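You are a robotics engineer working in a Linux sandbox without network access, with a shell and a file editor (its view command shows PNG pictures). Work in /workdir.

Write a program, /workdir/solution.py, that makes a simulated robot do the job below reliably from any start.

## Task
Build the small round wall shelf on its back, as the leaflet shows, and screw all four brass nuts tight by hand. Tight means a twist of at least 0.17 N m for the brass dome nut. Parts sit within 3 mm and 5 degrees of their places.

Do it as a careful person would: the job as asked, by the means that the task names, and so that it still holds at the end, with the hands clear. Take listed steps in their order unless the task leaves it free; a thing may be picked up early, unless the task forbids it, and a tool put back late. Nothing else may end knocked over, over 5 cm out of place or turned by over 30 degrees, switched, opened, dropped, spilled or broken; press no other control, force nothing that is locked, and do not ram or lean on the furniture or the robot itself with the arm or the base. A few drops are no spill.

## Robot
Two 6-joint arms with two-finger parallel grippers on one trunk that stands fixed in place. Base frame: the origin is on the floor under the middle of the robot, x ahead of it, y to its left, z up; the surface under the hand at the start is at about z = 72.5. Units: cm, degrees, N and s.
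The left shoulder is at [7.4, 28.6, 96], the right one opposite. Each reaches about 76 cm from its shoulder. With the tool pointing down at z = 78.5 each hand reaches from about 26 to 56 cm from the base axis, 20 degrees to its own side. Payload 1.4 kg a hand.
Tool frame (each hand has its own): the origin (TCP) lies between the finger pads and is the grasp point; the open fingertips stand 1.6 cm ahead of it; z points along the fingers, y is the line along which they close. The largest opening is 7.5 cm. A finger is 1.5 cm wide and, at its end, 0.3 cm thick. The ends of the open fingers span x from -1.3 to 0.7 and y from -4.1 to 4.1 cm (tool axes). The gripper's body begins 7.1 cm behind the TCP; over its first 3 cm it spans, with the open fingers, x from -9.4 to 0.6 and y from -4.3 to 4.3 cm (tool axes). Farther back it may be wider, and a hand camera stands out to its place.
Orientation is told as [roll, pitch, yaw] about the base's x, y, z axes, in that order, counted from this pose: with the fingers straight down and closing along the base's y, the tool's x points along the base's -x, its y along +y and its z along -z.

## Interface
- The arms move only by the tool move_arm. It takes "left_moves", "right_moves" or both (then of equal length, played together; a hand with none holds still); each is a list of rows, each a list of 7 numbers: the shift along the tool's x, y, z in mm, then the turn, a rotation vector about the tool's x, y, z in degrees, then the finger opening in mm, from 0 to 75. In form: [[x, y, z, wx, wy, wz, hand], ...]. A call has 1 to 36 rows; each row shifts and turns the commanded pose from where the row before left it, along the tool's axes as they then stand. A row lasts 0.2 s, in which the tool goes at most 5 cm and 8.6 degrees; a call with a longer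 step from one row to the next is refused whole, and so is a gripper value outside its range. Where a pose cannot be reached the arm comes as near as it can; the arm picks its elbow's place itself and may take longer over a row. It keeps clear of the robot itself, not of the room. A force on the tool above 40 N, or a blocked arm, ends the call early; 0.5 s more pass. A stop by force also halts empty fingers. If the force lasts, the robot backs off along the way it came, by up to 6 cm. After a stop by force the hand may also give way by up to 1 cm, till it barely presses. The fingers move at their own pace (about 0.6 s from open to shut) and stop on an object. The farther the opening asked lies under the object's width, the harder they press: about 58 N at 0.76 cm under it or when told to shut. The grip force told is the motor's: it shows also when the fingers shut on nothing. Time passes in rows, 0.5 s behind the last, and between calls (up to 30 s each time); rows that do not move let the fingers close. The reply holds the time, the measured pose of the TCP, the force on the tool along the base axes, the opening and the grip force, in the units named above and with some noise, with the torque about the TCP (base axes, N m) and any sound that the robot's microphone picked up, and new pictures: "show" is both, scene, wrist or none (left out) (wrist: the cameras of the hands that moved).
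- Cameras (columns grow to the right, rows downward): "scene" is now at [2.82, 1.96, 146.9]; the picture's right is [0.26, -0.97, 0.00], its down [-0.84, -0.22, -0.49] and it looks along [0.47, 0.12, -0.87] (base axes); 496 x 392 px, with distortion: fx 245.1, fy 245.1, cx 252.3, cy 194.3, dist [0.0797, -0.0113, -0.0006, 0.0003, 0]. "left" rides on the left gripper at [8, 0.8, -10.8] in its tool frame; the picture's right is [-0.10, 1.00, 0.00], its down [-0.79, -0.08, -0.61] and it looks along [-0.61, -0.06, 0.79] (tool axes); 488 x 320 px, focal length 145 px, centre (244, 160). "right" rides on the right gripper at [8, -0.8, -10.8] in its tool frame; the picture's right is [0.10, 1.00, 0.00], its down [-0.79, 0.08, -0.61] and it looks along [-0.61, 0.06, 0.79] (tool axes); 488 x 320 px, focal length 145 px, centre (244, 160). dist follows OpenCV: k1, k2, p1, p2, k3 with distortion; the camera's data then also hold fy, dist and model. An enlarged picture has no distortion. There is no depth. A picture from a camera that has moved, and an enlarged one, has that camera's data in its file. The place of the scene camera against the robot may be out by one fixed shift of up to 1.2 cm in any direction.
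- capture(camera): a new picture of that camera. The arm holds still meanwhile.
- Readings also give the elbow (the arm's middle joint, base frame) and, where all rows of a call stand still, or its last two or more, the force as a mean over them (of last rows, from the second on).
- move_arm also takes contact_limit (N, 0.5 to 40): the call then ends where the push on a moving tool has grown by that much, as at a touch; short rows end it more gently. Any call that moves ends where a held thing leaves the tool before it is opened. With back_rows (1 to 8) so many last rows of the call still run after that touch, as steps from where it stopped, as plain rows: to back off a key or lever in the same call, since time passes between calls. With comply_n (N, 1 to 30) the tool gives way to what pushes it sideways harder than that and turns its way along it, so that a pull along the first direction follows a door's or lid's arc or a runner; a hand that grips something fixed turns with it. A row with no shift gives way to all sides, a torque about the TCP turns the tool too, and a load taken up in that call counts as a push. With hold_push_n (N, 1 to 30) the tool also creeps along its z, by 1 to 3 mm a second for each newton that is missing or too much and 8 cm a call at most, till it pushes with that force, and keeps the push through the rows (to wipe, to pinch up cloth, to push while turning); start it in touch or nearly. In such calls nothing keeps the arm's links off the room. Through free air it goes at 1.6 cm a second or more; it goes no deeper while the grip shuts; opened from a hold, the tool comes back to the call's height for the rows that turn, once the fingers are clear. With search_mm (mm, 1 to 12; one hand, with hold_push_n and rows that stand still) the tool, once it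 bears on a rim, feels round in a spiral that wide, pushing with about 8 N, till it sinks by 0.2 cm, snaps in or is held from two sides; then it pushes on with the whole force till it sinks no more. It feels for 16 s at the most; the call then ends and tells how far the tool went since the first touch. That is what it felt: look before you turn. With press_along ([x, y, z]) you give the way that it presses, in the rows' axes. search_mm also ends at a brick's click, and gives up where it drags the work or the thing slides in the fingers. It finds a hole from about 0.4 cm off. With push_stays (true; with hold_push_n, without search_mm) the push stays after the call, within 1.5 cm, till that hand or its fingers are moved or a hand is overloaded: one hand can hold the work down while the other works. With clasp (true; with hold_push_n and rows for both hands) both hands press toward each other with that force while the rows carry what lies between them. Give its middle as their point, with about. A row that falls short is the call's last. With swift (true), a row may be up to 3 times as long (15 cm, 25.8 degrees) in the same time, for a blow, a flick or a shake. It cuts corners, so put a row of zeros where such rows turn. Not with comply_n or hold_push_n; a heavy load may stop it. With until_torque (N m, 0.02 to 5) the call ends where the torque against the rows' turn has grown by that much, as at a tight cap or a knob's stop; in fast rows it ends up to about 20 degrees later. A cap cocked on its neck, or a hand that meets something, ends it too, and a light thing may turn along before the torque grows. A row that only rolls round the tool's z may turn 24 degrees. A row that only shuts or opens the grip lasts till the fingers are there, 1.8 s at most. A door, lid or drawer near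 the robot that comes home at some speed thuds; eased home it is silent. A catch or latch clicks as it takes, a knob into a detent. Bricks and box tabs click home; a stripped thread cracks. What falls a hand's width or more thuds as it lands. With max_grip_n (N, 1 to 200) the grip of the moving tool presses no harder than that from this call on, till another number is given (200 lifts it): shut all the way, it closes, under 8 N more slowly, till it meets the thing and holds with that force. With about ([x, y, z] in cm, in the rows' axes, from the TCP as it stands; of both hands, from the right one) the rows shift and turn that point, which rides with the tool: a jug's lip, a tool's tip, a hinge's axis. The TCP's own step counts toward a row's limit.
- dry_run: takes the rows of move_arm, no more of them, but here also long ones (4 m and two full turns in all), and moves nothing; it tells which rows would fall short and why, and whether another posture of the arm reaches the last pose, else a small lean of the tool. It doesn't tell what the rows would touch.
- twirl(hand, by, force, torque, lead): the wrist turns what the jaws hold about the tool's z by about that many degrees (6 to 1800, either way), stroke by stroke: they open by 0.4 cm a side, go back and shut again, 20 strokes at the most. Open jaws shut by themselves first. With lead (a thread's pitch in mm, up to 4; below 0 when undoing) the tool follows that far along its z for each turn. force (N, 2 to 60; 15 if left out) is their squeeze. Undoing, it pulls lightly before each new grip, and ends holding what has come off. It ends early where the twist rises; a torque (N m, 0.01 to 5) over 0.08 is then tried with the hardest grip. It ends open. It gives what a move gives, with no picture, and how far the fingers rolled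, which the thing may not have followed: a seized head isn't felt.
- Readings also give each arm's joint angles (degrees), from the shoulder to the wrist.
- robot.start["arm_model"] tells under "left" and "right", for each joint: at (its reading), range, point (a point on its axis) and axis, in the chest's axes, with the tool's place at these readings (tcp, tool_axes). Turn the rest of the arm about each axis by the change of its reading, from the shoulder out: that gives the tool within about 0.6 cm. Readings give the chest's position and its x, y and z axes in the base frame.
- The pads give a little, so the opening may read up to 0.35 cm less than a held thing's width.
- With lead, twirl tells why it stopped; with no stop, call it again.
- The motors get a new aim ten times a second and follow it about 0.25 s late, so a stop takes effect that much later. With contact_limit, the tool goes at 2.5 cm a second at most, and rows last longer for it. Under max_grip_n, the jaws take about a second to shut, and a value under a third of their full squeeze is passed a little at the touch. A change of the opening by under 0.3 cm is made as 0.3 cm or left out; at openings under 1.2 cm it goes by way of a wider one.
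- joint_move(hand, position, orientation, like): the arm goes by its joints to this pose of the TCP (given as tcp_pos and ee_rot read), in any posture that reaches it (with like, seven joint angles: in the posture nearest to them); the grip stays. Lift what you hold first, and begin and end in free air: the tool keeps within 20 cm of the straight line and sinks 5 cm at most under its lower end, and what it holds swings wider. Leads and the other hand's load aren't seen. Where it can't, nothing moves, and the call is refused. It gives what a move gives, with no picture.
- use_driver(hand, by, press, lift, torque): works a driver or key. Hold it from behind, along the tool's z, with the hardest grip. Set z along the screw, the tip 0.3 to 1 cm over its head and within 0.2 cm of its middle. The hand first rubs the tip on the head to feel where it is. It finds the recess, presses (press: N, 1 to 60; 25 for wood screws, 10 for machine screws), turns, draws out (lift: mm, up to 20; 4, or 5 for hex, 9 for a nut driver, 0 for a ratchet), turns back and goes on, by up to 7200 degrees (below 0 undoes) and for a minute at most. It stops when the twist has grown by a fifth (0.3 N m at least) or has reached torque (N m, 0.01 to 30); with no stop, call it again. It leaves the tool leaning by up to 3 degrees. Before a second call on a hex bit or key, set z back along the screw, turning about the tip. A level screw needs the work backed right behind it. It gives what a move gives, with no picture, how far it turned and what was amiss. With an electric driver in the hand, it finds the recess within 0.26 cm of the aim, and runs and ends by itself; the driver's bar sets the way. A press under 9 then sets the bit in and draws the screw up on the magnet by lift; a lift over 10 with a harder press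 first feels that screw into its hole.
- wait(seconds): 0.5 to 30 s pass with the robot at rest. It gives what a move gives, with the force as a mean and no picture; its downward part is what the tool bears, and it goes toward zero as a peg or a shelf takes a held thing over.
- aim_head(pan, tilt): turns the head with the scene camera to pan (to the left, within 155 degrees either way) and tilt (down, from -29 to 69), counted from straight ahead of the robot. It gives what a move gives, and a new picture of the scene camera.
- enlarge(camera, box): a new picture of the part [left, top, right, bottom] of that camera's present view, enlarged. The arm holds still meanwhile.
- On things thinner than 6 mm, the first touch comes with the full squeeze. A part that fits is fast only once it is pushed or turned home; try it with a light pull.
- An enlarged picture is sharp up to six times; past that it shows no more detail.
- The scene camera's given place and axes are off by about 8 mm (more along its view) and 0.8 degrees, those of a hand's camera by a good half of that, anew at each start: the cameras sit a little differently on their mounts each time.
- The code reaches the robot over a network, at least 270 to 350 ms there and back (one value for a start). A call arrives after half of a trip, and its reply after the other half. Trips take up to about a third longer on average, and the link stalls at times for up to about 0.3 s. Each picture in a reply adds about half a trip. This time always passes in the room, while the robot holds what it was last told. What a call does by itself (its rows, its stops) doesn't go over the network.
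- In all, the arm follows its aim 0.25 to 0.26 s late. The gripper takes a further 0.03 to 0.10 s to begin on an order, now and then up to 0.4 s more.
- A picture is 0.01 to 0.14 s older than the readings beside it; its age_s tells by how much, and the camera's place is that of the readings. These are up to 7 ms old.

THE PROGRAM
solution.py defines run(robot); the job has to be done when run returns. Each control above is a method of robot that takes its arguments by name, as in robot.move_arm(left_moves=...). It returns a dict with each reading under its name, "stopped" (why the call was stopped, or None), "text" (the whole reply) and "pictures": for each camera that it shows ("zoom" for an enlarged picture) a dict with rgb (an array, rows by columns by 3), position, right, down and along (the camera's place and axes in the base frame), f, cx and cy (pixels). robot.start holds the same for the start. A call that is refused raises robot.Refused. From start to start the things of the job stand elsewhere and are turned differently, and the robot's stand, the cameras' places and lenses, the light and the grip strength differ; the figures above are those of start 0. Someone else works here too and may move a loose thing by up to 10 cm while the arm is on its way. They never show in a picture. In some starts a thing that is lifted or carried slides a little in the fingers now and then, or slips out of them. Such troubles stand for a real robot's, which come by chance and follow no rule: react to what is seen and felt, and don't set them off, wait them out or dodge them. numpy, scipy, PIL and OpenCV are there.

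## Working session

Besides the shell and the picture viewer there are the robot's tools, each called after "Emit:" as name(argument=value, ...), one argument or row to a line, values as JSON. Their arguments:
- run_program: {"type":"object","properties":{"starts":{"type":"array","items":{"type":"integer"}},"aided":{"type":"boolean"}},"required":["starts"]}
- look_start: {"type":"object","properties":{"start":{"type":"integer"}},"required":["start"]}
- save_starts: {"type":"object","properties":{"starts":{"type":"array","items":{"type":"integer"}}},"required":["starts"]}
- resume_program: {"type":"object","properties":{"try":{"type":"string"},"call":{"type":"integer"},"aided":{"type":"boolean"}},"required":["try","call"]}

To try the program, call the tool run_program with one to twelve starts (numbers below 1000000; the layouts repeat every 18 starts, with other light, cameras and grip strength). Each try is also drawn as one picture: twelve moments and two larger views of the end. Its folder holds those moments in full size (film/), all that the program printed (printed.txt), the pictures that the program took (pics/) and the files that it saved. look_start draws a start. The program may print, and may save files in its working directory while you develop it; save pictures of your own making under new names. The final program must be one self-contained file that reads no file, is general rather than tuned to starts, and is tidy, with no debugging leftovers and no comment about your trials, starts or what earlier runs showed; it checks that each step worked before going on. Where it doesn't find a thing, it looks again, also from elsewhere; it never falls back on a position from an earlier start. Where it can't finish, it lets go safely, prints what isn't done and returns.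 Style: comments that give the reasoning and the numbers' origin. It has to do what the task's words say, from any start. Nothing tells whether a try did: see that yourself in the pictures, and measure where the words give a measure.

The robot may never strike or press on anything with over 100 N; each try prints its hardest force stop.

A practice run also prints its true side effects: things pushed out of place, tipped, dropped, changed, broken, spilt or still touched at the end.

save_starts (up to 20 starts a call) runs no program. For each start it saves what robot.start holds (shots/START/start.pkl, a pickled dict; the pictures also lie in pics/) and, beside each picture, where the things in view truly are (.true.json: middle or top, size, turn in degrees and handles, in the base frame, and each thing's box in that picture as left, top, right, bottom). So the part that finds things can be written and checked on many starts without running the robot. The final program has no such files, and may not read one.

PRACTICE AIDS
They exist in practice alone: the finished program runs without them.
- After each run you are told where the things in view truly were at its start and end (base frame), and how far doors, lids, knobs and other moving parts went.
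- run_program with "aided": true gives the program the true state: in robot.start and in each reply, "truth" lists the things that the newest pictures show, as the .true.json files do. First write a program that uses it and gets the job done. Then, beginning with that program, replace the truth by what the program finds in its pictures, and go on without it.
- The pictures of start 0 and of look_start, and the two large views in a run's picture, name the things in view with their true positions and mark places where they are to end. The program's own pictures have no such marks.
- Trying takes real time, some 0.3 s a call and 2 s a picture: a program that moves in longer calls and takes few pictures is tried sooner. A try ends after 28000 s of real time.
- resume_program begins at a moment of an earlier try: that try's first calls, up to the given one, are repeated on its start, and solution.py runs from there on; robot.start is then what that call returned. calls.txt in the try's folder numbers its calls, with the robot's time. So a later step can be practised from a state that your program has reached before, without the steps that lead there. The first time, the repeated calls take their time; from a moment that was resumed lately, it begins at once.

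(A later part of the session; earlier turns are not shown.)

```bash
cd /workdir && cat src/30_arm.py
```

```text
# ---------------------------------------------------------------- the arms
# Each joint is a spring between its command and its reading, with dry friction. All
# figures are per joint, shoulder to wrist, from watching the joints follow commands.

STIFFNESS = np.array([80, 80, 80, 5.2, 5.2, 5.2]) * DEG     # N m a degree
DEAD_BAND = np.array([0.4, 1.5, 0.95, 0.75, 0.65, 0.68])    # degrees that a moving joint trails
PULSE_FLOOR = np.array([0.9, 2.9, 1.85, 1.25, 1.1, 1.2])    # a one-row pulse under this moves nothing
PULSE_GAIN = np.array([0.4, 0.9, 0.9, 0.4, 0.4, 0.4])       # degrees moved for each degree beyond it
ELBOW_STRAIGHT = 13.8
CAMERA_ROOM = 8.3       # the robot will not bring a hand's camera within 7 cm of its upper arm's middle line
WRIST, WRIST_REACH = np.array([-4.4, 0, -20]), 59   # the wrist in the tool's frame, and a bound on its reach
SHOULDER = np.eye(6)[1]     # a degree of the joint that lowers the whole arm
PAD_GIVE = 0.4              # the opening reads up to 0.35 cm less than the width held
ROW_SHIFT, ROW_TURN = 4.8, 8.3      # just under the limits for a row


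def joint_turns(axes, degrees):
    return Rotation.from_rotvec(axes * (degrees * DEG)[:, None]).as_matrix()


class Arm:
    """One arm: its kinematics, what the pictures taught about its errors, and its moves."""

    JOINTS = [0, 1, 3, 4, 5, 6]     # the readings list a seventh joint, which is locked

    def __init__(self, robot, side):
        self.robot, self.side = robot, side
        start = robot.start
        model, chest = start["arm_model"][side], np.array(start["chest position"])
        self.at, self.limits = np.array(model["at"])[self.JOINTS], np.array(model["range"])[self.JOINTS]
        self.pivots, self.axes = np.array(model["point"])[self.JOINTS] + chest, unit(np.array(model["axis"])[self.JOINTS])
        self.home = pose(model["tcp"] + chest, Rotation.from_matrix(np.transpose(model["tool_axes"])).as_matrix())
        self.opening, self.held, self.held_width, self.taken_from = 7.5, None, 0.0, None
        self.load = None                                # (weight in N, its middle in the tool's frame)
        self.bias = np.zeros(6)                         # the middle of each dead band, as found
        self.band, self.floor = DEAD_BAND.copy(), PULSE_FLOOR.copy()
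        self.q = self.command = self.at
        count = self.error_terms(self.at).shape[1]
        self.error, self.error_cov = np.zeros(count), np.eye(count)
        self.tool = Frame(self.home)
        self.read(start)
        self.view = start["pictures"][side]
        mount = inverse(self.read_pose(start)) @ camera_pose(self.view)
        self.camera = Frame(mount, spread(0.45, 0.6), self.tool)

    # ---- kinematics

    def chain(self, q):
        """The tool's pose at these joint readings, with a point on each joint's axis and the axis."""
        R, shift, points, axes = np.eye(3), np.zeros(3), [], []
        for point, axis, step in zip(self.pivots, self.axes, joint_turns(self.axes, q - self.at)):
            points.append(R @ point + shift)
            axes.append(R @ axis)
            R, shift = R @ step, shift + R @ (point - step @ point)
        return pose(shift, R) @ self.home, np.array(points), np.array(axes)

    def jacobian(self, q, at=None):
        """The twist at a point (the TCP if none is given) for a degree of each joint."""
        T, points, axes = self.chain(q)
        return np.r_[np.cross(axes, (T[:3, 3] if at is None else at) - points).T, axes.T] * DEG

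    def load_torque(self, q):
        if self.load is None:
            return np.zeros(6)
        weight, middle = self.load
        return self.jacobian(q, apply(self.chain(q)[0], middle))[2] / DEG / 100 * weight

    def error_terms(self, q):
        """The ways in which the true tool may differ from the read one, each scaled to its usual size."""
        T, points, axes = self.chain(q)
        J, R = self.jacobian(q), T[:3, :3]
        # Masses (kg) of elbow, wrist and hand, and how many joints carry each.
        masses = ((points[2], 1.0, 2), (points[3], 1.0, 3), (apply(T, [-4, 0, -10]), 0.8, 6))
        torque = self.load_torque(q) + sum(
            0.1 * mass * np.cross(axes, at - points)[:, 2] * (np.arange(6) < joints) for at, mass, joints in masses)
        base = np.block([[np.eye(3), np.cross(np.eye(3), T[:3, 3] - points[0]).T * DEG], [0 * R, np.eye(3) * DEG]])
        return np.hstack([
            J * 0.12,                                               # what holds only near this posture
            J * 1.5,                                                # zero errors
            J * torque * [0, 0.15, 0.3, 0.8, 0.8, 0.5],             # sag
            J * np.sin(q * DEG) * 0.8, J * np.cos(q * DEG) * 0.8,   # errors that vary round the turn
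            np.block([[R * 0.25, 0 * R], [0 * R, R * 0.6 * DEG]]),  # the gripper's seat
            base * [0.9, 0.9, 0.5, 0.6, 0.6, 0.8]])                 # the arm's stand, as the head sees it

    def predict(self, q):
        """Where the tool truly is at these readings, as far as is known."""
        return twisted(self.chain(q)[0], self.error_terms(q) @ self.error)

    def may_reach(self, T):
        return np.linalg.norm(apply(T, WRIST) - self.pivots[1]) < WRIST_REACH

    def camera_room(self, q):
        T, points, _ = self.chain(q)
        to_camera, upper_arm = apply(T, self.camera.local[:3, 3]) - points[1], points[2] - points[1]
        return np.linalg.norm(to_camera - upper_arm * np.clip(to_camera @ upper_arm / (upper_arm @ upper_arm), 0, 1))

    def solve(self, T, seed=None):
        """The readings that put the tool at T, or None if it cannot get there with some room to spare."""
        if not self.may_reach(T):
            return None
        if seed is None:
            to_goal = apply(T, WRIST) - self.pivots[0]
            seed = np.array([np.arctan2(to_goal[1], to_goal[0]) / DEG * self.axes[0, 2], 30, 75, 55, 90, 0])
        low, high = self.limits[:, 0] + 3, self.limits[:, 1] - 3
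        low[2] = ELBOW_STRAIGHT + 12
        q, scale = np.clip(seed, low, high), np.array([1, 1, 1, 20, 20, 20])
        for count in range(30):
            if count % 4 == 0:
                offset = self.error_terms(q) @ self.error
            miss = twist_between(twisted(self.chain(q)[0], offset), T) * scale
            if np.linalg.norm(miss) < 0.01 and count % 4 == 0:
                return q if self.camera_room(q) > CAMERA_ROOM else None
            J = self.jacobian(q) * scale[:, None]
            step = np.linalg.solve(J.T @ J + 2e-5 * np.eye(6), J.T @ miss)
            q = np.clip(q + step / max(1, abs(step).max() / 20), low, high)
        return None

    # ---- readings

    def read_pose(self, reply):
        R = Rotation.from_euler("xyz", reply[self.side + "_ee_rot"], degrees=True).as_matrix()
        return pose(reply[self.side + "_tcp_pos"], R @ FINGERS_DOWN)

    def read(self, reply):
        # The angles come in tenths of a degree; the pose, in tenths of a millimetre, sharpens them.
        q = np.array(reply[self.side + "_joint angles"])[self.JOINTS]
        scale = 1 / np.array([0.012, 0.012, 0.012, 0.04 * DEG, 0.04 * DEG, 0.04 * DEG])
        miss = twist_between(self.chain(q)[0], self.read_pose(reply))
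        q = q + np.linalg.lstsq(np.r_[self.jacobian(q) * scale[:, None], np.eye(6) / 0.04],
                                np.r_[miss * scale, np.zeros(6)], rcond=None)[0]
        # What was learnt about this one posture fades as the joints move on.
        moved = np.linalg.norm(q - self.q)
        keep = np.ones(len(self.error))
        keep[:6] = np.exp(-moved / 30 - 0.04 * min(moved / 0.1, 1))
        self.error = self.error * keep
        self.error_cov = self.error_cov * np.outer(keep, keep) + np.diag(1 - keep ** 2)
        self.q, self.width = q, reply[self.side + "_width"]
        self.force, self.moment = np.array(reply[self.side + "_wrist_force"]), np.array(reply[self.side + "_moment"])
        self.update_tool()

    def update_tool(self):
        terms = self.error_terms(self.q)
        self.tool.local = self.predict(self.q)
        self.tool.cov = terms @ self.error_cov @ terms.T

    def doubt(self, factor):
        self.error_cov = self.error_cov * factor

    def learn(self):
        """Takes a fit of the tool's frame into the error model (a Kalman update)."""
        terms = self.error_terms(self.q)
        expected = terms @ self.error_cov @ terms.T
        gain = self.error_cov @ terms.T @ np.linalg.inv(expected)
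        self.error = self.error + gain @ (twist_between(self.chain(self.q)[0], self.tool.local) - terms @ self.error)
        self.error_cov = self.error_cov - gain @ (expected - self.tool.cov) @ gain.T

    def bearing(self, point):
        """The direction from the shoulder to a point, in degrees, and how far it is on the level."""
        x, y, _ = point - self.pivots[0]
        return np.arctan2(y, x) / DEG, np.hypot(x, y)

    def strain(self, poses):
        """A cost for working at these poses, from how near the joints come to their ends; None if out of reach."""
        q, cost = None, 0
        for T in poses:
            q = self.solve(T, q)
            if q is None:
                return None
            room = np.minimum(q - self.limits[:, 0], self.limits[:, 1] - q)
            cost = max(cost, max(0, 55 - q[2]) + 2 * (14 - room).clip(0).sum())
        return cost

    def solids(self):
        """The arm's links and gripper, a little oversize."""
        _, points, _ = self.chain(self.q)
        joints = [*points[1:4], apply(self.tool.T, [-4.4, 0, -12])]
        solids = [placed(solid, self.tool.T) for solid in gripper_solids(self.width)]
        for a, b in zip(joints, joints[1:]):
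            along = unit(b - a)
            across = unit(np.cross(along, [0.1, 1, 0.1]))
            box = box_solid([-5, -5, -5], [5, 5, np.linalg.norm(b - a) + 3])
            solids.append(placed(box, pose(a, np.transpose([np.cross(across, along), across, along]))))
        return solids

    def points(self, width=None):
        """Points over the hand and what it holds, in the tool's frame."""
        points = gripper_points(self.width if width is None else width, self.camera.local)
        if self.held is not None:
            points = np.r_[points, apply(self.held.local, self.held.shape.edges[::9, 0])]
        return points

    # ---- moves

    def resting(self, q):
        """The command under which the joints rest at q in the middle of their dead bands."""
        return q + self.bias + self.load_torque(q) / STIFFNESS

    def play(self, commands, **options):
        """Sends joint commands as rows, one each, or more where a step is too long for one."""
        rows, T, stride = [], self.chain(self.command)[0], 3 if options.get("swift") else 1
        for command in commands:
            command = np.clip(command, self.limits[:, 0] + 0.3, self.limits[:, 1] - 0.3)
            step = twist_between(T, self.chain(command)[0])
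            length = max(np.linalg.norm(step[:3]) / ROW_SHIFT, np.linalg.norm(step[3:]) / DEG / ROW_TURN)
            count = 1 + int(1.02 * length / stride)
            for between in np.linspace(self.command, command, count + 1)[1:]:
                following = self.chain(between)[0]
                local = inverse(T) @ following
                rows.append([*(local[:3, 3] * 10).tolist(), *(turn_vector(local[:3, :3]) / DEG).tolist(), self.opening * 10])
                T = following
            self.command = command
        for first in range(0, len(rows), 36):
            reply = self.robot.move_arm(**{self.side + "_moves": rows[first:first + 36]}, **options)
            self.read(reply)
            done = not reply["stopped"] and "out of reach" not in reply["text"]
            if not done:
                note('STOPPED', reply["stopped"], reply["text"][:300])  #D
                self.lost_command()
            if self.held is not None and self.width < self.held_width / 2:
                self.held.attach(None, spread(0.1, 1))
                self.load = self.held = None
                raise Dropped("a part slipped out of the fingers")
            if not done:
                return False
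        return True

    def lost_command(self):
        """After a stop the robot commands about the pose that it reads; the bias takes up the rest."""
        self.command = self.q

    def jump(self, q):
        """Goes to a posture through free air. The goal is absolute, so the command is known afterwards."""
        T = self.chain(q)[0]
        angles = Rotation.from_matrix(T[:3, :3] @ FINGERS_DOWN).as_euler("xyz", degrees=True)
        reply = self.robot.joint_move(hand=self.side, position=T[:3, 3].tolist(), orientation=angles.tolist(),
                                      like=np.insert(q, 2, 0).tolist())
        self.command = q
        self.read(reply)

    def follow(self, path, free=True, push=0.0, **options):
        """Runs through postures, one a row, leading each joint by its friction, and comes to rest.

        In `free` air, whatever a joint falls short by is taken into its bias.
        On the way the big joints `push` down with so many newtons.
        """
        path = np.array([self.q, *path])
        ahead = path[np.minimum(np.arange(1, len(path)) + 1, len(path) - 1)] - path[:-1]
        way = np.where(abs(ahead) > 0.01, np.sign(ahead), 0) * (np.ptp(path, axis=0) > 0.15)
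        lead = -push * self.jacobian(self.q)[2] / DEG / 100 / STIFFNESS * [1, 1, 1, 0, 0, 0]
        commands = [self.resting(q) + self.band * w + lead for q, w in zip(path[1:], way)]
        done = self.play(commands + commands[-1:] * 3 + [self.resting(path[-1])], **options)
        dlog(self, path, way[-1], commands[-1], free)  #D
        if done and free:
            short = np.clip(path[-1] - self.q, -1.5, 1.5)
            self.bias += 0.55 * short
            self.band = np.clip(self.band + 0.12 * short * way[-1], 0.6 * DEAD_BAND, 1.8 * DEAD_BAND)
        return done

    def ramp(self, start, end, speed=3.0):
        """Postures from one to another, about `speed` cm or twice as many degrees a row, easing in at the end."""
        step = twist_between(self.chain(start)[0], self.chain(end)[0])
        length = max(np.linalg.norm(step[:3]), np.linalg.norm(step[3:]) / DEG / 2, abs(end - start).max() / 2)
        count = int(length / speed) + 2
        shares = np.r_[np.arange(1, count - 1), count - 1.3, count - 1] / (count - 1)
        return [start + share * (end - start) for share in shares]

    def line(self, T, speed=1.5, start=None):
        """Postures along a straight line of the tool to T, as far as it is in reach."""
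        start = q = self.q if start is None else start
        begin, path = self.predict(q), []
        step = twist_between(begin, T)
        count = 1 + int(max(np.linalg.norm(step[:3]), np.linalg.norm(step[3:]) / DEG / 2) / speed)
        for k in range(1, count + 1):
            q = self.solve(twisted(begin, step * k / count), q)
            if q is None:
                break
            path.append(q)
        return path or [start]

    def rise(self, q, height, speed=2.0):
        """Postures that take the hand straight up till all of it is above a height; out of reach, on an arc."""
        points = self.points()
        T = self.predict(q)
        lack = height - apply(T, points)[:, 2].min()
        path = [q] + (self.line(shifted(T, lack * Z), speed, q) if lack > 0.3 else [])
        while apply(self.predict(path[-1]), points)[:, 2].min() < height - 0.4 and len(path) < 25:
            path.append(path[-1] - 2 * SHOULDER)
        return path

    def pulse(self, step):
        """Moves joints by fractions of a degree: a command held would stick, then slip too far."""
        before, way = self.q, np.sign(step) * (abs(step) > 0.035)
        kick = way * (self.floor + abs(step) / PULSE_GAIN)
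        self.play([self.resting(before), self.resting(before) + kick, self.resting(before + step * abs(way))])
        moved = (self.q - before) * way
        lack = np.where(moved > 0.05, (abs(step) - moved) / PULSE_GAIN, 0.25 + abs(step)).clip(-1, 1)
        self.bias += 0.45 * lack * way
        self.floor = np.clip(self.floor + 0.2 * lack * abs(way), 0.6 * PULSE_FLOOR, 1.8 * PULSE_FLOOR)

    def miss(self, T, at, gap=None):
        """The twist that a point of the tool lacks to be at T, and how the joints change it.

        With a `gap`, the tool is to stand that far above T, on the arc along which the
        shoulder alone will lower it.
        """
        here = apply(self.tool.T, at)
        miss, J = np.r_[apply(T, at) - here, twist_between(self.tool.T, T)[3:]], self.jacobian(self.q, here)
        if gap is not None:
            along_arc = np.eye(6) - np.outer(J[:, 1] / J[2, 1] * [1, 1, 0, 1, 1, 1], np.eye(6)[2])
            miss, J = along_arc @ miss + gap * np.eye(6)[2], along_arc @ J
        return miss, J

    def settle(self, T, tolerance, at=np.zeros(3), gap=None, tries=7):
        """Steers by the readings till the tool is at T within a tolerance (three shifts, three turns).

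        The wrist moves finely and the big joints in jumps, so as few of those as will do are used.
        """
        scale = 1 / (np.array(tolerance) * [1, 1, 1, DEG, DEG, DEG])
        for attempt in range(tries + 1):
            miss, J = self.miss(T, at, gap)
            miss, J = miss * scale, J * scale[:, None]
            note('   settle', miss / scale / [1, 1, 1, DEG, DEG, DEG])  #D
            if abs(miss).max() < 1 or attempt == tries:
                return abs(miss).max()
            for joints in ([3, 4, 5], [2, 3, 4, 5], [0, 2, 3, 4, 5], range(6)):
                step, part = np.zeros(6), J[:, joints]
                step[joints] = np.linalg.solve(part.T @ part + 0.02 * np.eye(len(joints)), part.T @ miss)
                if abs(miss - J @ step).max() < 0.75:
                    break
            before = self.q  #D
            if abs(step).max() > 1.3:
                self.follow(self.ramp(self.q, self.q + step / max(1, abs(step).max() / 12)))
            else:
                self.pulse(step)
            note('      step', step, 'got', self.q - before)  #D

    def grip(self, part, width, weight, middle):
        """Shuts the fingers on a part that is so wide; returns whether they found it."""
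        self.set_opening(0, 5)
        note('width', self.width)  #D
        if abs(self.width - width) > PAD_GIVE:
            return False
        self.taken_from = part.T
        part.attach(self.tool, spread([0.15, 0.15, 0.15], [1, 1, 1]))
        self.held, self.held_width, self.load = part, self.width, (weight, apply(part.local, middle))
        return True

    def let_go(self, opening):
        """Takes the strain off the joints, so that the hand does not spring away, and opens."""
        if self.held is not None:
            self.held.attach(None, spread(0.1, 1))
        self.load = self.held = None
        if abs(self.command - self.resting(self.q)).max() > 0.8:
            self.play([self.resting(self.q)] * 2)
        self.set_opening(opening)

    def lift(self, height, speed=1.5):
        self.follow(self.rise(self.q, apply(self.tool.T, self.points())[:, 2].min() + height, speed))

    def set_opening(self, opening, rows=2):
        self.opening = opening
        self.play([self.command] * rows)
```

```bash
cd /workdir && cat src/40_cell.py
```

```text
# ---------------------------------------------------------------- knowing where things are

BOARD_Z = TABLE_Z + BOARD_THICK
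HEAD_PAN, HEAD_TILT = 6, 56                         # takes in all of the table that the arms can reach
WORK_CENTRE, WORK_HALF = (44, 10), (27, 55)         # that part of the table
PARKED = np.array([-57.7, 19, 82, 77, 90, -17])     # either arm, out to its side and out of the head's view
SEEN = 0.55                                         # share of a thing's edges that shows it is there


def outline_points(*bodies):
    return np.concatenate([apply(body.T, body.shape.edges[::5, 0]) for body in bodies])


def block_points(T, half_x, half_y, height):
    return apply(T, [[x, y, z] for x in (-half_x, half_x) for y in (-half_y, half_y) for z in (0, height)])


class Cell:
    """The robot, its cameras and the things on the table."""

    def __init__(self, robot):
        self.robot = robot
        self.left, self.right = self.arms = Arm(robot, "left"), Arm(robot, "right")
        self.things = []    # what is known exactly enough to fit pictures to
        self.loose = []     # the small parts that still lie about
        self.failures = []  # places where a small part was not to be had

    def add(self, shape, T, cov=None, parent=None):
        self.things.append(Frame(T, cov, parent, shape))
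        return self.things[-1]

    def photo(self, arm=None, points=None, margin=2.0):
        """A picture by an arm's camera, or the head's, enlarged to these points."""
        view, camera = (self.head_view, self.head) if arm is None else (arm.view, arm.camera)
        box = [0, 0, *view["rgb"].shape[1::-1]] if points is None else view_box(view, camera.T, points, margin)
        data = self.robot.enlarge(camera="scene" if arm is None else arm.side, box=box)["pictures"]["zoom"]
        blockers = [PLATE] + [solid for other in self.arms if other is not arm for solid in other.solids()]
        if arm is not None:
            blockers += [placed(solid, arm.tool.T) for solid in gripper_solids(arm.width)]
        return Picture(data, camera, blockers)

    def look(self, arm, pictures, loose=(), coarse=True):
        """Fits the hand's pose, and the `loose` frames, to pictures; returns whether all of them showed.

        If they do not, the search is widened twice; a fit that still fails is undone.
        """
        bodies = self.things + [frame for frame in loose if frame not in self.things]
        telling = [body for body in bodies if body is not self.board]     # its dark edges are often lost
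        free = [arm.tool, *loose]
        before = [(frame.local, frame.cov) for frame in free]
        for wider, slack in ((1, 0), (3, 0.15), (8, 0.4)):
            for frame, (local, cov) in zip(free, before):
                frame.local, frame.cov = local, cov * wider
                if frame.parent is arm.tool:
                    frame.cov = frame.cov + spread([slack, 0.1 * slack, slack], [2 * slack, 15 * slack, 2 * slack])
                elif frame is not arm.tool:
                    frame.cov = frame.cov + sliding(slack, 4 * slack)
            result = fit(pictures, bodies, free, self.things, coarse or wider > 1)
            groups = [telling] + [[body for body in bodies if body.rides_on(frame)] for frame in loose]
            if all(support(result, group) > SEEN for group in groups):
                arm.doubt(wider)
                arm.learn()
                return True
        for frame, (local, cov) in zip(free, before):
            frame.local, frame.cov = local, cov
        return False

    # ---- the first look round

    def calibrate_camera(self, arm):
        """Finds how the hand's camera sits, from the outline of the fingers at two openings."""
        pictures, fingers = [], []
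        for opening in (7.0, 2.0):
            arm.set_opening(opening, 4)
            fingers.append(Frame(np.eye(4), parent=arm.tool, shape=fingers_shape(arm.width)))
            pictures.append(self.photo(arm, outline_points(fingers[-1]), 1.0))
            pictures[-1].blockers, pictures[-1].only = [], fingers[-1]
        return support(fit(pictures, fingers, [arm.camera]), fingers) > SEEN

    def find_hoops(self, wide):
        """Both hoops, the one with the rods first, each with its picture."""
        ring = Shape([round_edge(HOOP_THICK * Z, radius, (0, 1), (0, 1)) for radius in (RING_INNER, RING_OUTER)])
        found = []
        for T in search_level(wide, ring, BOARD_Z, WORK_CENTRE, WORK_HALF, [0], 2):
            picture = self.photo(points=block_points(T, 16, 16, 8), margin=1)
            T, = search_level(picture, hoop_shape(False), BOARD_Z, T[:2, 3], (1.5, 1.5), range(-180, 180, 4))
            hoop = Frame(T, shape=hoop_shape(False))
            rods = [Frame(np.eye(4), parent=hoop, shape=rod_shape(rod)) for rod in RODS]
            for bodies, cov in (([hoop], spread([0.8, 0.6, 1.5], [0.7, 0.7, 2])), ([hoop, *rods], spread(0.3, 0.5))):
                hoop.cov = cov
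                result = fit([picture], bodies, [hoop])
            if result[hoop][0] < SEEN:
                raise Trouble("the two hoops were not found")
            found.append((support(result, rods), hoop.T, picture))
        return [item[1:] for item in sorted(found, key=lambda item: -item[0])]

    def find_plank(self, bar, picture, centre, half, yaws):
        """The best fit of one plank standing on edge, clear of the things already known."""
        known = [solid for thing in self.things for solid in thing.solids() if not thing.rides_on(self.board)]
        found = []
        for T in search_level(picture, plank_shape(bar), BOARD_Z, centre, half, yaws, 5):
            plank = Frame(T, spread([0.6, 0.6, 0.02], [0.4, 0.1, 3]), shape=plank_shape(bar))
            if clearance(outline_points(plank), known) > 1:
                found.append((fit([picture], [plank], [plank], self.things)[plank][0], plank))
        return max(found, key=lambda item: item[0], default=(0, None))

    def survey(self):
        """Finds the big parts and the board, and from them the head camera's true place."""
        self.head_view = self.robot.aim_head(pan=HEAD_PAN, tilt=HEAD_TILT)["pictures"]["scene"]
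        self.head = Frame(camera_pose(self.head_view))
        wide = self.photo()
        (back, back_picture), (front, front_picture) = self.find_hoops(wide)

        # The back hoop lies on the level board: that takes out the camera's errors of height and tilt.
        level = upright([*back[:2, 3], BOARD_Z], heading(back))
        correction = level @ inverse(back)
        self.head.local = correction @ self.head.local
        self.hoop = self.add(hoop_shape(False), level)
        self.rods = {rod: self.add(rod_shape(rod), np.eye(4), parent=self.hoop) for rod in RODS}
        front = correction @ front
        self.front = self.add(hoop_shape(True), upright([*front[:2, 3], BOARD_Z + FRONT_HOOP_REST], heading(front)),
                              spread([0.6, 0.6, 0.3], [0.3, 0.3, 1]))
        fit([front_picture], [self.front], [self.front])

        # The board runs through both hoops; the planks stand on it beyond the back hoop.
        along = unit((self.front.T - level)[:2, 3])
        yaw = np.arctan2(-along[0], along[1]) / DEG
        centre = level[:2, 3] - 27 * along
        picture = self.photo(points=block_points(upright([*centre, BOARD_Z], yaw), 17, 13, 8), margin=1)
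        pictures = [back_picture, front_picture, picture]
        self.board = self.add(board_shape(), upright([*(level[:2, 3] + BOARD_OFFSET * along), BOARD_Z], yaw), sliding(0.3, 0.3))
        self.add(blocks_shape(), np.eye(4), parent=self.board)
        self.planks = []
        for bar in (0, 1):
            share, plank = self.find_plank(bar, picture, centre, (12, 16), yaw + 90 + np.arange(-24, 25, 6))
            if share < SEEN:
                raise Trouble("a plank was not found")
            self.things.append(plank)
            self.planks.append(plank)

        free = [self.hoop, self.front, self.board, *self.planks]
        for frame in free:
            frame.cov = sliding(0.1, 0.3)
        self.head.cov = spread(0.3, 0.3)
        for frame in (self.front, *self.planks):
            frame.cov = spread([0.1, 0.1, 0.03], [0.2, 0.1, 0.3])
        fit(pictures, self.things, [self.head, *free], coarse=False)

    def find_again(self):
        """With both arms parked: finds the big parts that are not where they were, within 12 cm."""
        for thing in (self.hoop, self.front, *self.planks):
            if thing.parent is not None:
                continue
            riders = [body for body in self.things if body.rides_on(thing)]
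            others = [body for body in self.things if body not in riders]
            centre, yaw, found = thing.T[:2, 3], heading(thing.T), []
            picture = self.photo(points=block_points(pose([*centre, BOARD_Z]), 27, 27, 5), margin=0)
            floors = (BOARD_Z, BOARD_Z + FRONT_HOOP_REST) if thing is self.front else (BOARD_Z,)
            starts = itertools.chain([thing.T], (T for z in floors for T in search_level(
                picture, thing.shape, z, centre, (12, 12), yaw + np.arange(-48, 49, 4), 3)))
            for T in starts:
                thing.local = T
                thing.cov = spread([0.4, 0.4, 0.3], [1.5, 1.5, 2]) if thing is self.front else sliding(0.4, 2)
                found.append((support(fit([picture], riders, [thing], others), riders), thing.local))
                if found[-1][0] > 0.75:
                    break
            share, thing.local = max(found, key=lambda item: item[0])
            note('AGAIN %.2f' % share, thing.T[:3, 3], heading(thing.T), 'was', centre, yaw)  #D
            if share < SEEN:
                raise Trouble("a big part is not to be found")
            thing.cov = sliding(0.2, 0.5)
            fit([self.photo(points=outline_points(*riders), margin=1)], riders, [thing], others)

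    def calibrate_arm(self, arm):
        """Finds the arm's errors, which may be 4 cm and 6 degrees, from wide views high above the hoop."""
        side, found = np.sign(arm.pivots[0, 1]), 0
        for x, y, swing, lean in ((-6, 17, -20, 15), (-3, 11, 15, 35), (-8, 12, 0, 5), (-4, 20, -35, 30)):
            point = apply(self.hoop.T, [x, side * y, 22 - 2 * found])
            posture = arm.solve(pose(point, hand_axes(arm.bearing(point)[0] + side * swing, lean)))
            if posture is not None:
                self.travel(arm, posture)
                found += self.look(arm, [self.photo(arm)])
            if found == 2:
                return
        if not found:
            raise Trouble(f"the {arm.side} hand's camera does not show the hoops")

    # ---- the small parts that lie about

    def off_board(self, point):
        """How far a point lies beyond the board's edge; below zero, how far inside it."""
        return (abs(apply(inverse(self.board.T), point)[:2]) - BOARD_HALF).max()

    def floor_at(self, point):
        return TABLE_Z if self.off_board(point) > 0 else BOARD_Z

    def note_loose(self, picture, near=None):
        """Brings the list of loose parts up to date with a picture, or with its part within 9 cm of a point."""
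        def counts(point):
            return near is None or np.linalg.norm((point - near)[:2]) < 9

        def in_plain_view(part):
            points = block_points(pose(part.centre - 0.4 * Z), 1.3, 1.3, 0.8)
            return counts(part.centre) and picture.covers(points).all() and not picture.hides(points, things).any()

        things, found = [thing for thing in self.things if thing is not self.board], []
        for merit, kind, point in colour_spots(picture, self.board.T, things):
            floor = self.floor_at(point)
            point = picture.on_level(picture.project(point), floor + 0.8)
            if counts(point):
                found.append(SmallPart(kind, pose([*point[:2], floor]), merit=merit))
        self.loose = found + [old for old in self.loose if not in_plain_view(old)
                              and all(np.linalg.norm(old.centre - new.centre) > 1.5 for new in found)]
        note('loose', *['%s%.2f(%.1f,%.1f)' % (p.kind[0], p.merit, *p.centre[:2]) for p in self.loose if self.off_board(p.centre) < 3])  #D

    def identify(self, picture, guess):
        """How the part lies that shows at a guess: standing, on its side or aslant. None if it is no part."""
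        def tried(R, height, cov, handicap):
            centre = picture.on_level(picture.project(guess.centre + 0.3 * Z), guess.T[2, 3] + height + 0.15)
            part = SmallPart(guess.kind, pose(centre - 0.15 * Z - guess.height / 2 * R[:, 2], R), cov)
            share, count = fit([picture], [part], [part], self.things + others)[part]
            return (share - handicap if count > 20 else 0), part

        others = [part for part in self.loose if part is not guess]
        results = [tried(np.eye(3), guess.height / 2, spread([0.3, 0.3, 0.05], [0.5, 0.5, 1]), 0)]
        if results[0][0] < 0.78:
            for yaw in range(0, 180 if guess.kind == "spacer" else 360, 30):
                for tilt, cov in ((90, spread([0.3, 0.3, 0.05], [1, 1, 12])), (35, spread(0.35, 12))):
                    results.append(tried(turn(Z * yaw * DEG) @ turn(Y * tilt * DEG), guess.radius, cov, 0.05))
        share, part = max(results, key=lambda result: result[0])
        note('identify', guess.kind, '%.2f tilt %.0f' % (share, part.tilt()), part.centre, part.T[:3, 2])  #D
        return part if share > SEEN else None

    # ---- getting about

    def big_obstacles(self, arm):
        """What a travelling hand keeps clear of, in bulk."""
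        board = self.board.T
        solids = [PLATE, box_solid([-200, -200, 0], [200, 200, BOARD_Z + 2.7]),
                  placed(post_solid(np.zeros(3), RING_OUTER, ROD_TOP + 0.8), self.hoop.T),
                  placed(box_solid([BOARD_HALF[0] + 4, -90, -1], [90, 90, 8]), board),      # what lies behind the board
                  placed(box_solid([BOARD_HALF[0] + 11, -90, -1], [90, 90, 35]), board)]    # the leaflet
        return solids + [plank.solids()[0] for plank in self.planks if plank is not arm.held]

    def near_obstacles(self, but):
        """What a hand at work keeps clear of; rods are thickened so that they cannot slip between its points."""
        solids = [PLATE] + [placed(post_solid(rod_foot(rod), 0.8, ROD_TOP + 0.2), self.hoop.T) for rod in RODS]
        return solids + [solid for thing in self.things + self.loose for solid in thing.solids()
                         if thing is not but and thing is not self.board]

    def travel(self, arm, goal):
        """Goes to a posture, over the top of what is in the way, once the other arm is out of it."""
        if goal is None:
            raise Trouble(f"a place is out of the {arm.side} arm's reach")
        for other in self.arms:
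            if other is not arm and goal is not PARKED:
                self.park(other)
        solids, points = self.big_obstacles(arm), arm.points(max(arm.opening, arm.width))
        routes = []
        for height in (0, *(BOARD_Z + np.array([6, 12.5, 17, 20, 24]))):
            up, down = arm.rise(arm.q, height), arm.rise(goal, height)[::-1]
            across = arm.ramp(up[-1], down[0], 4.0)
            room = min(clearance(apply(arm.predict(q), points), solids) for q in arm.ramp(up[-1], down[0], 2.0))
            routes.append((room, up[1:] + across + down[1:]))
            if room > 2:
                break
        room, path = max(routes, key=lambda route: route[0])
        note('travel', arm.side, goal, 'room %.1f' % room, len(path))  #D
        if not arm.follow(path):
            raise Trouble(f"the {arm.side} arm was stopped on its way")

    def park(self, arm):
        if abs(arm.q - PARKED).max() > 5:
            self.travel(arm, PARKED)
```

```bash
cd /workdir && cat src/45_small.py
```

```text
# ---------------------------------------------------------------- picking up spacers and nuts

LEANS = range(-40, 46, 5)       # beyond these the gripper's body or its camera meets the board
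FINGER_PLAY = 0.55              # between each open finger and a small part
STANDS = 10                     # degrees of tilt up to which a part counts as standing
RELAY_COST = 30                 # a grip more awkward than this is worse than moving the part first
SMALL_WEIGHT = {"spacer": 0.02, "nut": 0.3}     # N, from their sizes in plastic and brass


def tip_corner(lean):
    """The point of the fingertips' edge, a little inside its lower corner, that is aimed at a part."""
    return np.array([0.08 + lean / 120, 0, FINGERTIP])


def small_grip(part, centre, yaw, lean, standing=True):
    """The hand's pose round a small part's centre; the fingertips end about 1.5 mm above its underside."""
    R = hand_axes(yaw, lean)
    depth = part.height / 2 - 0.27 if standing else 0.45
    return pose(centre - depth * Z - R @ tip_corner(lean), R)


class Grip:
    """A way to hold a small part: the hand's yaw and lean, and the width between the fingers."""

    def __init__(self, part, yaw, lean, width):
        self.part, self.yaw, self.lean, self.width = part, yaw, lean, width
        self.opening = width + 2 * FINGER_PLAY

    @property
    def T(self):
        return small_grip(self.part, self.part.centre, self.yaw, self.lean, self.part.tilt() < STANDS)


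class Picker(Cell):
    """Finds the small parts, picks them up and, where that helps, sets them down elsewhere."""

    def room_for(self, arm, T, opening, obstacles):
        """How clear the hand is of everything at a pose near the board, and on its way down to it."""
        points = apply(T, gripper_points(opening, arm.camera.local))
        tips, rest = np.split(points, [TIP_POINTS])
        floors = [box_solid([-200, -200, 0], [200, 200, TABLE_Z]), *self.board.solids()]
        # The fingertips are steered by sight; the rest of the hand sways, and gets more room.
        return min(clearance(tips, obstacles), 15 * clearance(tips, floors),
                   0.4 * clearance(rest, obstacles), 0.7 * clearance(rest, floors),
                   *(0.5 * clearance(points + lift * Z, [PLATE]) for lift in (0, 3, 6, 9)))

    def awkwardness(self, arm, T, opening, obstacles, least_room):
        """A cost for working at a pose near the board, or None if it cannot be done."""
        poses = [T, shifted(T, 3 * Z)]
        room = self.room_for(arm, T, opening, obstacles) if arm.may_reach(T) else 0
        strain = arm.strain(poses) if room > least_room else None
        return None if strain is None else strain + 50 * max(0, least_room + 0.7 - room)

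    def grips(self, arm, part, lean_costs):
        """The ways in which an arm can take a part with these leans, each with its cost, best first."""
        outward, axis = arm.bearing(part.centre)[0], part.T[:3, 2]
        toward, tilt = np.arctan2(axis[1], axis[0]) / DEG, part.tilt()
        if tilt < STANDS:
            ways = [(outward + k, 2 * part.radius, 0) for k in range(-165, 180, 15)]
        elif tilt < 60:     # the jaws will turn a slanting part square to them
            ways = [(toward + k, 2 * part.radius + 0.7 * abs(np.sin(k * DEG)), 60 * abs(np.sin(k * DEG)))
                    for k in range(-180, 180, 15)]
        else:               # by its round side, or else by its ends
            ends = NUT_HIGH if part.kind == "nut" else SPACER_HIGH
            ways = [(toward + k, *((ends, 120) if k % 180 else (2 * part.radius, 0))) for k in (-90, 0, 90, 180)]
        options = [(cost + lean_cost + abs(wrapped(yaw - outward)) / 4, Grip(part, yaw, lean, width))
                   for yaw, width, cost in ways for lean, lean_cost in lean_costs.items()]
        obstacles = self.near_obstacles(part)
        return best_first(options, lambda grip: self.awkwardness(arm, grip.T, grip.opening, obstacles, 0.2))

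    # ---- finding one

    def view_from_above(self, arm, point, again=0):
        """Brings the hand's camera over a point; asked again, from another side."""
        part, obstacles = SmallPart("nut", pose(point)), self.near_obstacles(None)
        outward = arm.bearing(point)[0]
        liked = outward + (0, 45, -45)[again % 3]
        options = [(abs(k) / 3 + abs(lean - 15) + 6 * lift + 4 * back,
                    small_grip(part, part.centre + lift * Z + back * X, liked + k, lean))
                   for k in range(-120, 121, 30) for lean in range(-15, 46, 15) for lift in (5, 9, 15) for back in (0, 5)]
        _, T = cheapest(options, lambda T: self.awkwardness(arm, T, 4.0, obstacles, 0.8))
        if T is not None:
            arm.opening = 4.0
            self.travel(arm, arm.solve(T))
        return T is not None

    def failures_at(self, part):
        return sum(np.linalg.norm(point - part.centre) < 2 for point in self.failures)

    def misgivings(self, part):
        """Grows with how unlikely it is that a coloured patch is a part."""
        return 0.4 * self.failures_at(part) + max(0, self.off_board(part.centre)) / 3 + 3 * max(0, 0.75 - part.merit)

    def searches(self):
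        """Looks for the small parts, each time more widely."""
        def head_view(y):
            self.note_loose(self.photo(None, block_points(self.board.T @ pose([0, y, 0]), 19, 15, 1), 0))

        head_view(-35)      # the end of the board where they are laid out
        yield
        for arm in self.arms:
            self.park(arm)
        for y in (-48, 40, 15, -10, -35):
            head_view(y)
        yield
        for x, y in ((-15, -35), (0, -38), (13, -35), (-15, -18), (0, -20), (13, -18), (-15, 0), (0, 0), (12, 0),
                     (-15, 18), (12, 18)):
            point = apply(self.board.T, [x, y, 0])
            arm = self.nearest_arm(point)
            if self.view_from_above(arm, point):
                picture = self.photo(arm, [point], 11)
                self.look(arm, [picture])
                self.note_loose(picture, point)
                yield

    def nearest_arm(self, point):
        return min(self.arms, key=lambda arm: arm.bearing(point)[1])

    def candidates(self, kind):
        for _ in self.searches():
            likely = [part for part in self.loose if part.kind == kind and self.misgivings(part) < 1]
            if likely:
                return likely
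        return sorted((part for part in self.loose if part.kind == kind), key=self.misgivings)[:1]

    def inspect(self, arm, guess):
        """Looks at a candidate from close by; returns the part as it lies, or None."""
        if not self.view_from_above(arm, guess.T[:3, 3], self.failures_at(guess)):
            return None
        picture = self.photo(arm, [guess.centre], 7)
        self.look(arm, [picture])
        self.note_loose(picture, guess.centre)
        # Under glare its colour may not stand out, though its outline does.
        guess = next((part for part in self.loose
                      if part.kind == guess.kind and np.linalg.norm(part.centre - guess.centre) < 2), guess)
        part = self.identify(picture, guess)
        if part is not None:
            self.loose = [other for other in self.loose if other is not guess] + [part]
        return part

    # ---- taking it

    def pick(self, arm, grip):
        """Takes a part, looking again on the way down since it may have been moved; returns whether it is held."""
        def seen():
            part.cov = part.cov + sliding(0.03, 1)
            return self.look(arm, [self.photo(arm, [part.centre], 5)], [part])

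        part, arm.opening = grip.part, grip.opening
        self.travel(arm, arm.solve(shifted(grip.T, 2.4 * Z)))
        if not seen():
            return False
        arm.settle(shifted(grip.T, 2.4 * Z), (0.2, 0.2, 0.5, 2, 2, 3), FINGERTIP * Z)
        arm.follow(arm.line(shifted(grip.T, 0.1 * Z), 0.8), free=False)
        held = seen()
        if held:
            arm.settle(grip.T, (0.2, 0.2, 0.11, 2, 2, 4), FINGERTIP * Z)
            held = arm.grip(part, grip.width, SMALL_WEIGHT[part.kind], np.zeros(3))
        if not held:
            arm.let_go(grip.opening)
        else:
            self.loose.remove(part)
            part.local[1, 3] -= (inverse(arm.tool.T) @ pose(part.centre))[1, 3]      # the jaws centre it
            self.look(arm, [self.photo(arm, [part.centre], 5)], [part])
            note('in hand', apply(inverse(arm.tool.T), part.centre), 'height %.2f' % (part.T[2, 3] - BOARD_Z), 'tilt %.1f' % part.tilt())  #D
        arm.lift(2.5)
        return held

    def free_spots(self, part, taker, lean_costs):
        """Clear places on the board from which `taker` could take a part well, best first."""
        obstacles, spots = self.near_obstacles(part)[1:], []
        for x in np.arange(-14.5, 15, 2.4):
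            for y in np.arange(-44, -10, 2.4):
                point = apply(self.board.T, [x, y, 0])
                room = min(clearance(point[None] + 0.5 * Z, obstacles),
                           np.linalg.norm((point - self.hoop.T[:3, 3])[:2]) - RING_OUTER)
                if room > 2.4:
                    spots.append((abs(taker.bearing(point)[1] - 38) - 2 * min(room, 5) + max(0, 27 - point[0]), point))
        for _, point in sorted(spots, key=lambda spot: spot[0])[:25]:
            for cost, _ in itertools.islice(self.grips(taker, SmallPart(part.kind, pose(point)), lean_costs), 1):
                yield cost, point

    def set_down_pose(self, arm, grip, point):
        """The cost of setting a part down at a point as upright as may be, and the hand's axes placed at that point.

        A part let go within 40 degrees of upright falls on to its base, as it is wider than high.
        """
        part, obstacles, options = grip.part, self.near_obstacles(grip.part), []
        local = inverse(grip.T) @ part.T
        outward = arm.bearing(point)[0]
        for lean in LEANS:
            tilt = part.tilt(hand_axes(0, lean) @ local[:3, 2])
            if part.tilt() > STANDS or lean == grip.lean:
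                options += [(tilt + 3 * max(0, tilt - 35) + abs(k) / 4, pose(point, hand_axes(outward + k, lean)))
                            for k in range(-105, 106, 15)]
        return cheapest(options, lambda T: self.awkwardness(
            arm, self.lowered(arm, part.shape, local, T), grip.opening, obstacles, 0.7))

    @staticmethod
    def lowered(arm, shape, local, T):
        """The hand's pose, turned as T, that has a held part over T's place and just on the board."""
        part = apply(local, shape.edges[:, 0]) @ T[:3, :3].T
        fingers = gripper_points(2.0, arm.camera.local)[:TIP_POINTS] @ T[:3, :3].T
        lowest = min(part[:, 2].min(), fingers[:, 2].min() - 0.1)
        return shifted(T, -np.r_[part.mean(0)[:2], lowest])

    def relay(self, arm, part, taker, lean_costs):
        """Moves a part to where `taker` can take it with one of the given leans; returns whether it did."""
        def way_on(grip):
            ways = []
            for spot_cost, point in spots:
                if not ways or spot_cost < min(ways)[0] - 5:
                    cost, places[grip, len(ways)] = self.set_down_pose(arm, grip, point)
                    ways.append((spot_cost + cost, len(ways)))
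            cost, best = min(ways, default=(np.inf, None))
            places[grip] = places.get((grip, best))
            return cost if cost < np.inf else None

        spots, places = sorted(itertools.islice(self.free_spots(part, taker, lean_costs), 6), key=lambda spot: spot[0]), {}
        grips = {grip.lean * 1000 + round(grip.yaw if part.tilt() > STANDS else 0): (cost, grip) for cost, grip in reversed(list(
            itertools.islice(self.grips(arm, part, {lean: abs(lean - 15) / 2 for lean in LEANS}), 30)))}
        cost, grip = cheapest(grips.values(), way_on)
        if grip is None:
            return False
        T = places[grip]
        note('relay', arm.side, 'yaw %.0f lean %d cost %.0f' % (grip.yaw, grip.lean, cost), 'to', T[:3, 3], T[:3, 2])  #D
        if not self.pick(arm, grip):
            return False
        self.travel(arm, arm.solve(shifted(self.lowered(arm, part.shape, part.local, T), 2.4 * Z)))
        self.look(arm, [self.photo(arm, [T[:3, 3]], 9)], [part])
        arm.follow(arm.line(self.lowered(arm, part.shape, part.local, T), 0.6), free=False)
        arm.let_go(grip.opening)
        arm.lift(3)
        self.loose.append(SmallPart(part.kind, pose(T[:3, 3])))
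        return True

    def fetch(self, arm, kind, lean_costs):
        """Ends with a part upright in this arm's fingers, at one of the given leans; returns the grip."""
        def direct(part):
            return next(self.grips(arm, part, lean_costs if part.tilt() < STANDS else {}), (np.inf, None))

        for _ in range(14):
            options = [(part, direct(part)[0]) for part in self.candidates(kind)]
            if not options:
                break
            guess, cost = min(options, key=lambda option: 60 * self.misgivings(option[0])
                              + min(option[1], RELAY_COST + arm.bearing(option[0].centre)[1] / 10))
            hand = arm if cost < RELAY_COST and self.failures_at(guess) % 3 < 2 else self.nearest_arm(guess.centre)
            part = self.inspect(hand, guess)
            cost, grip = direct(part) if part is not None and hand is arm else (np.inf, None)
            if grip is not None:
                note('direct', arm.side, 'yaw %.0f lean %d cost %.0f' % (grip.yaw, grip.lean, cost))  #D
                if self.pick(arm, grip):
                    return grip
            if grip is not None or part is None or not self.relay(hand, part, arm, lean_costs):
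                self.failures.append(guess.centre)
        raise Trouble(f"no {kind} could be picked up")
```

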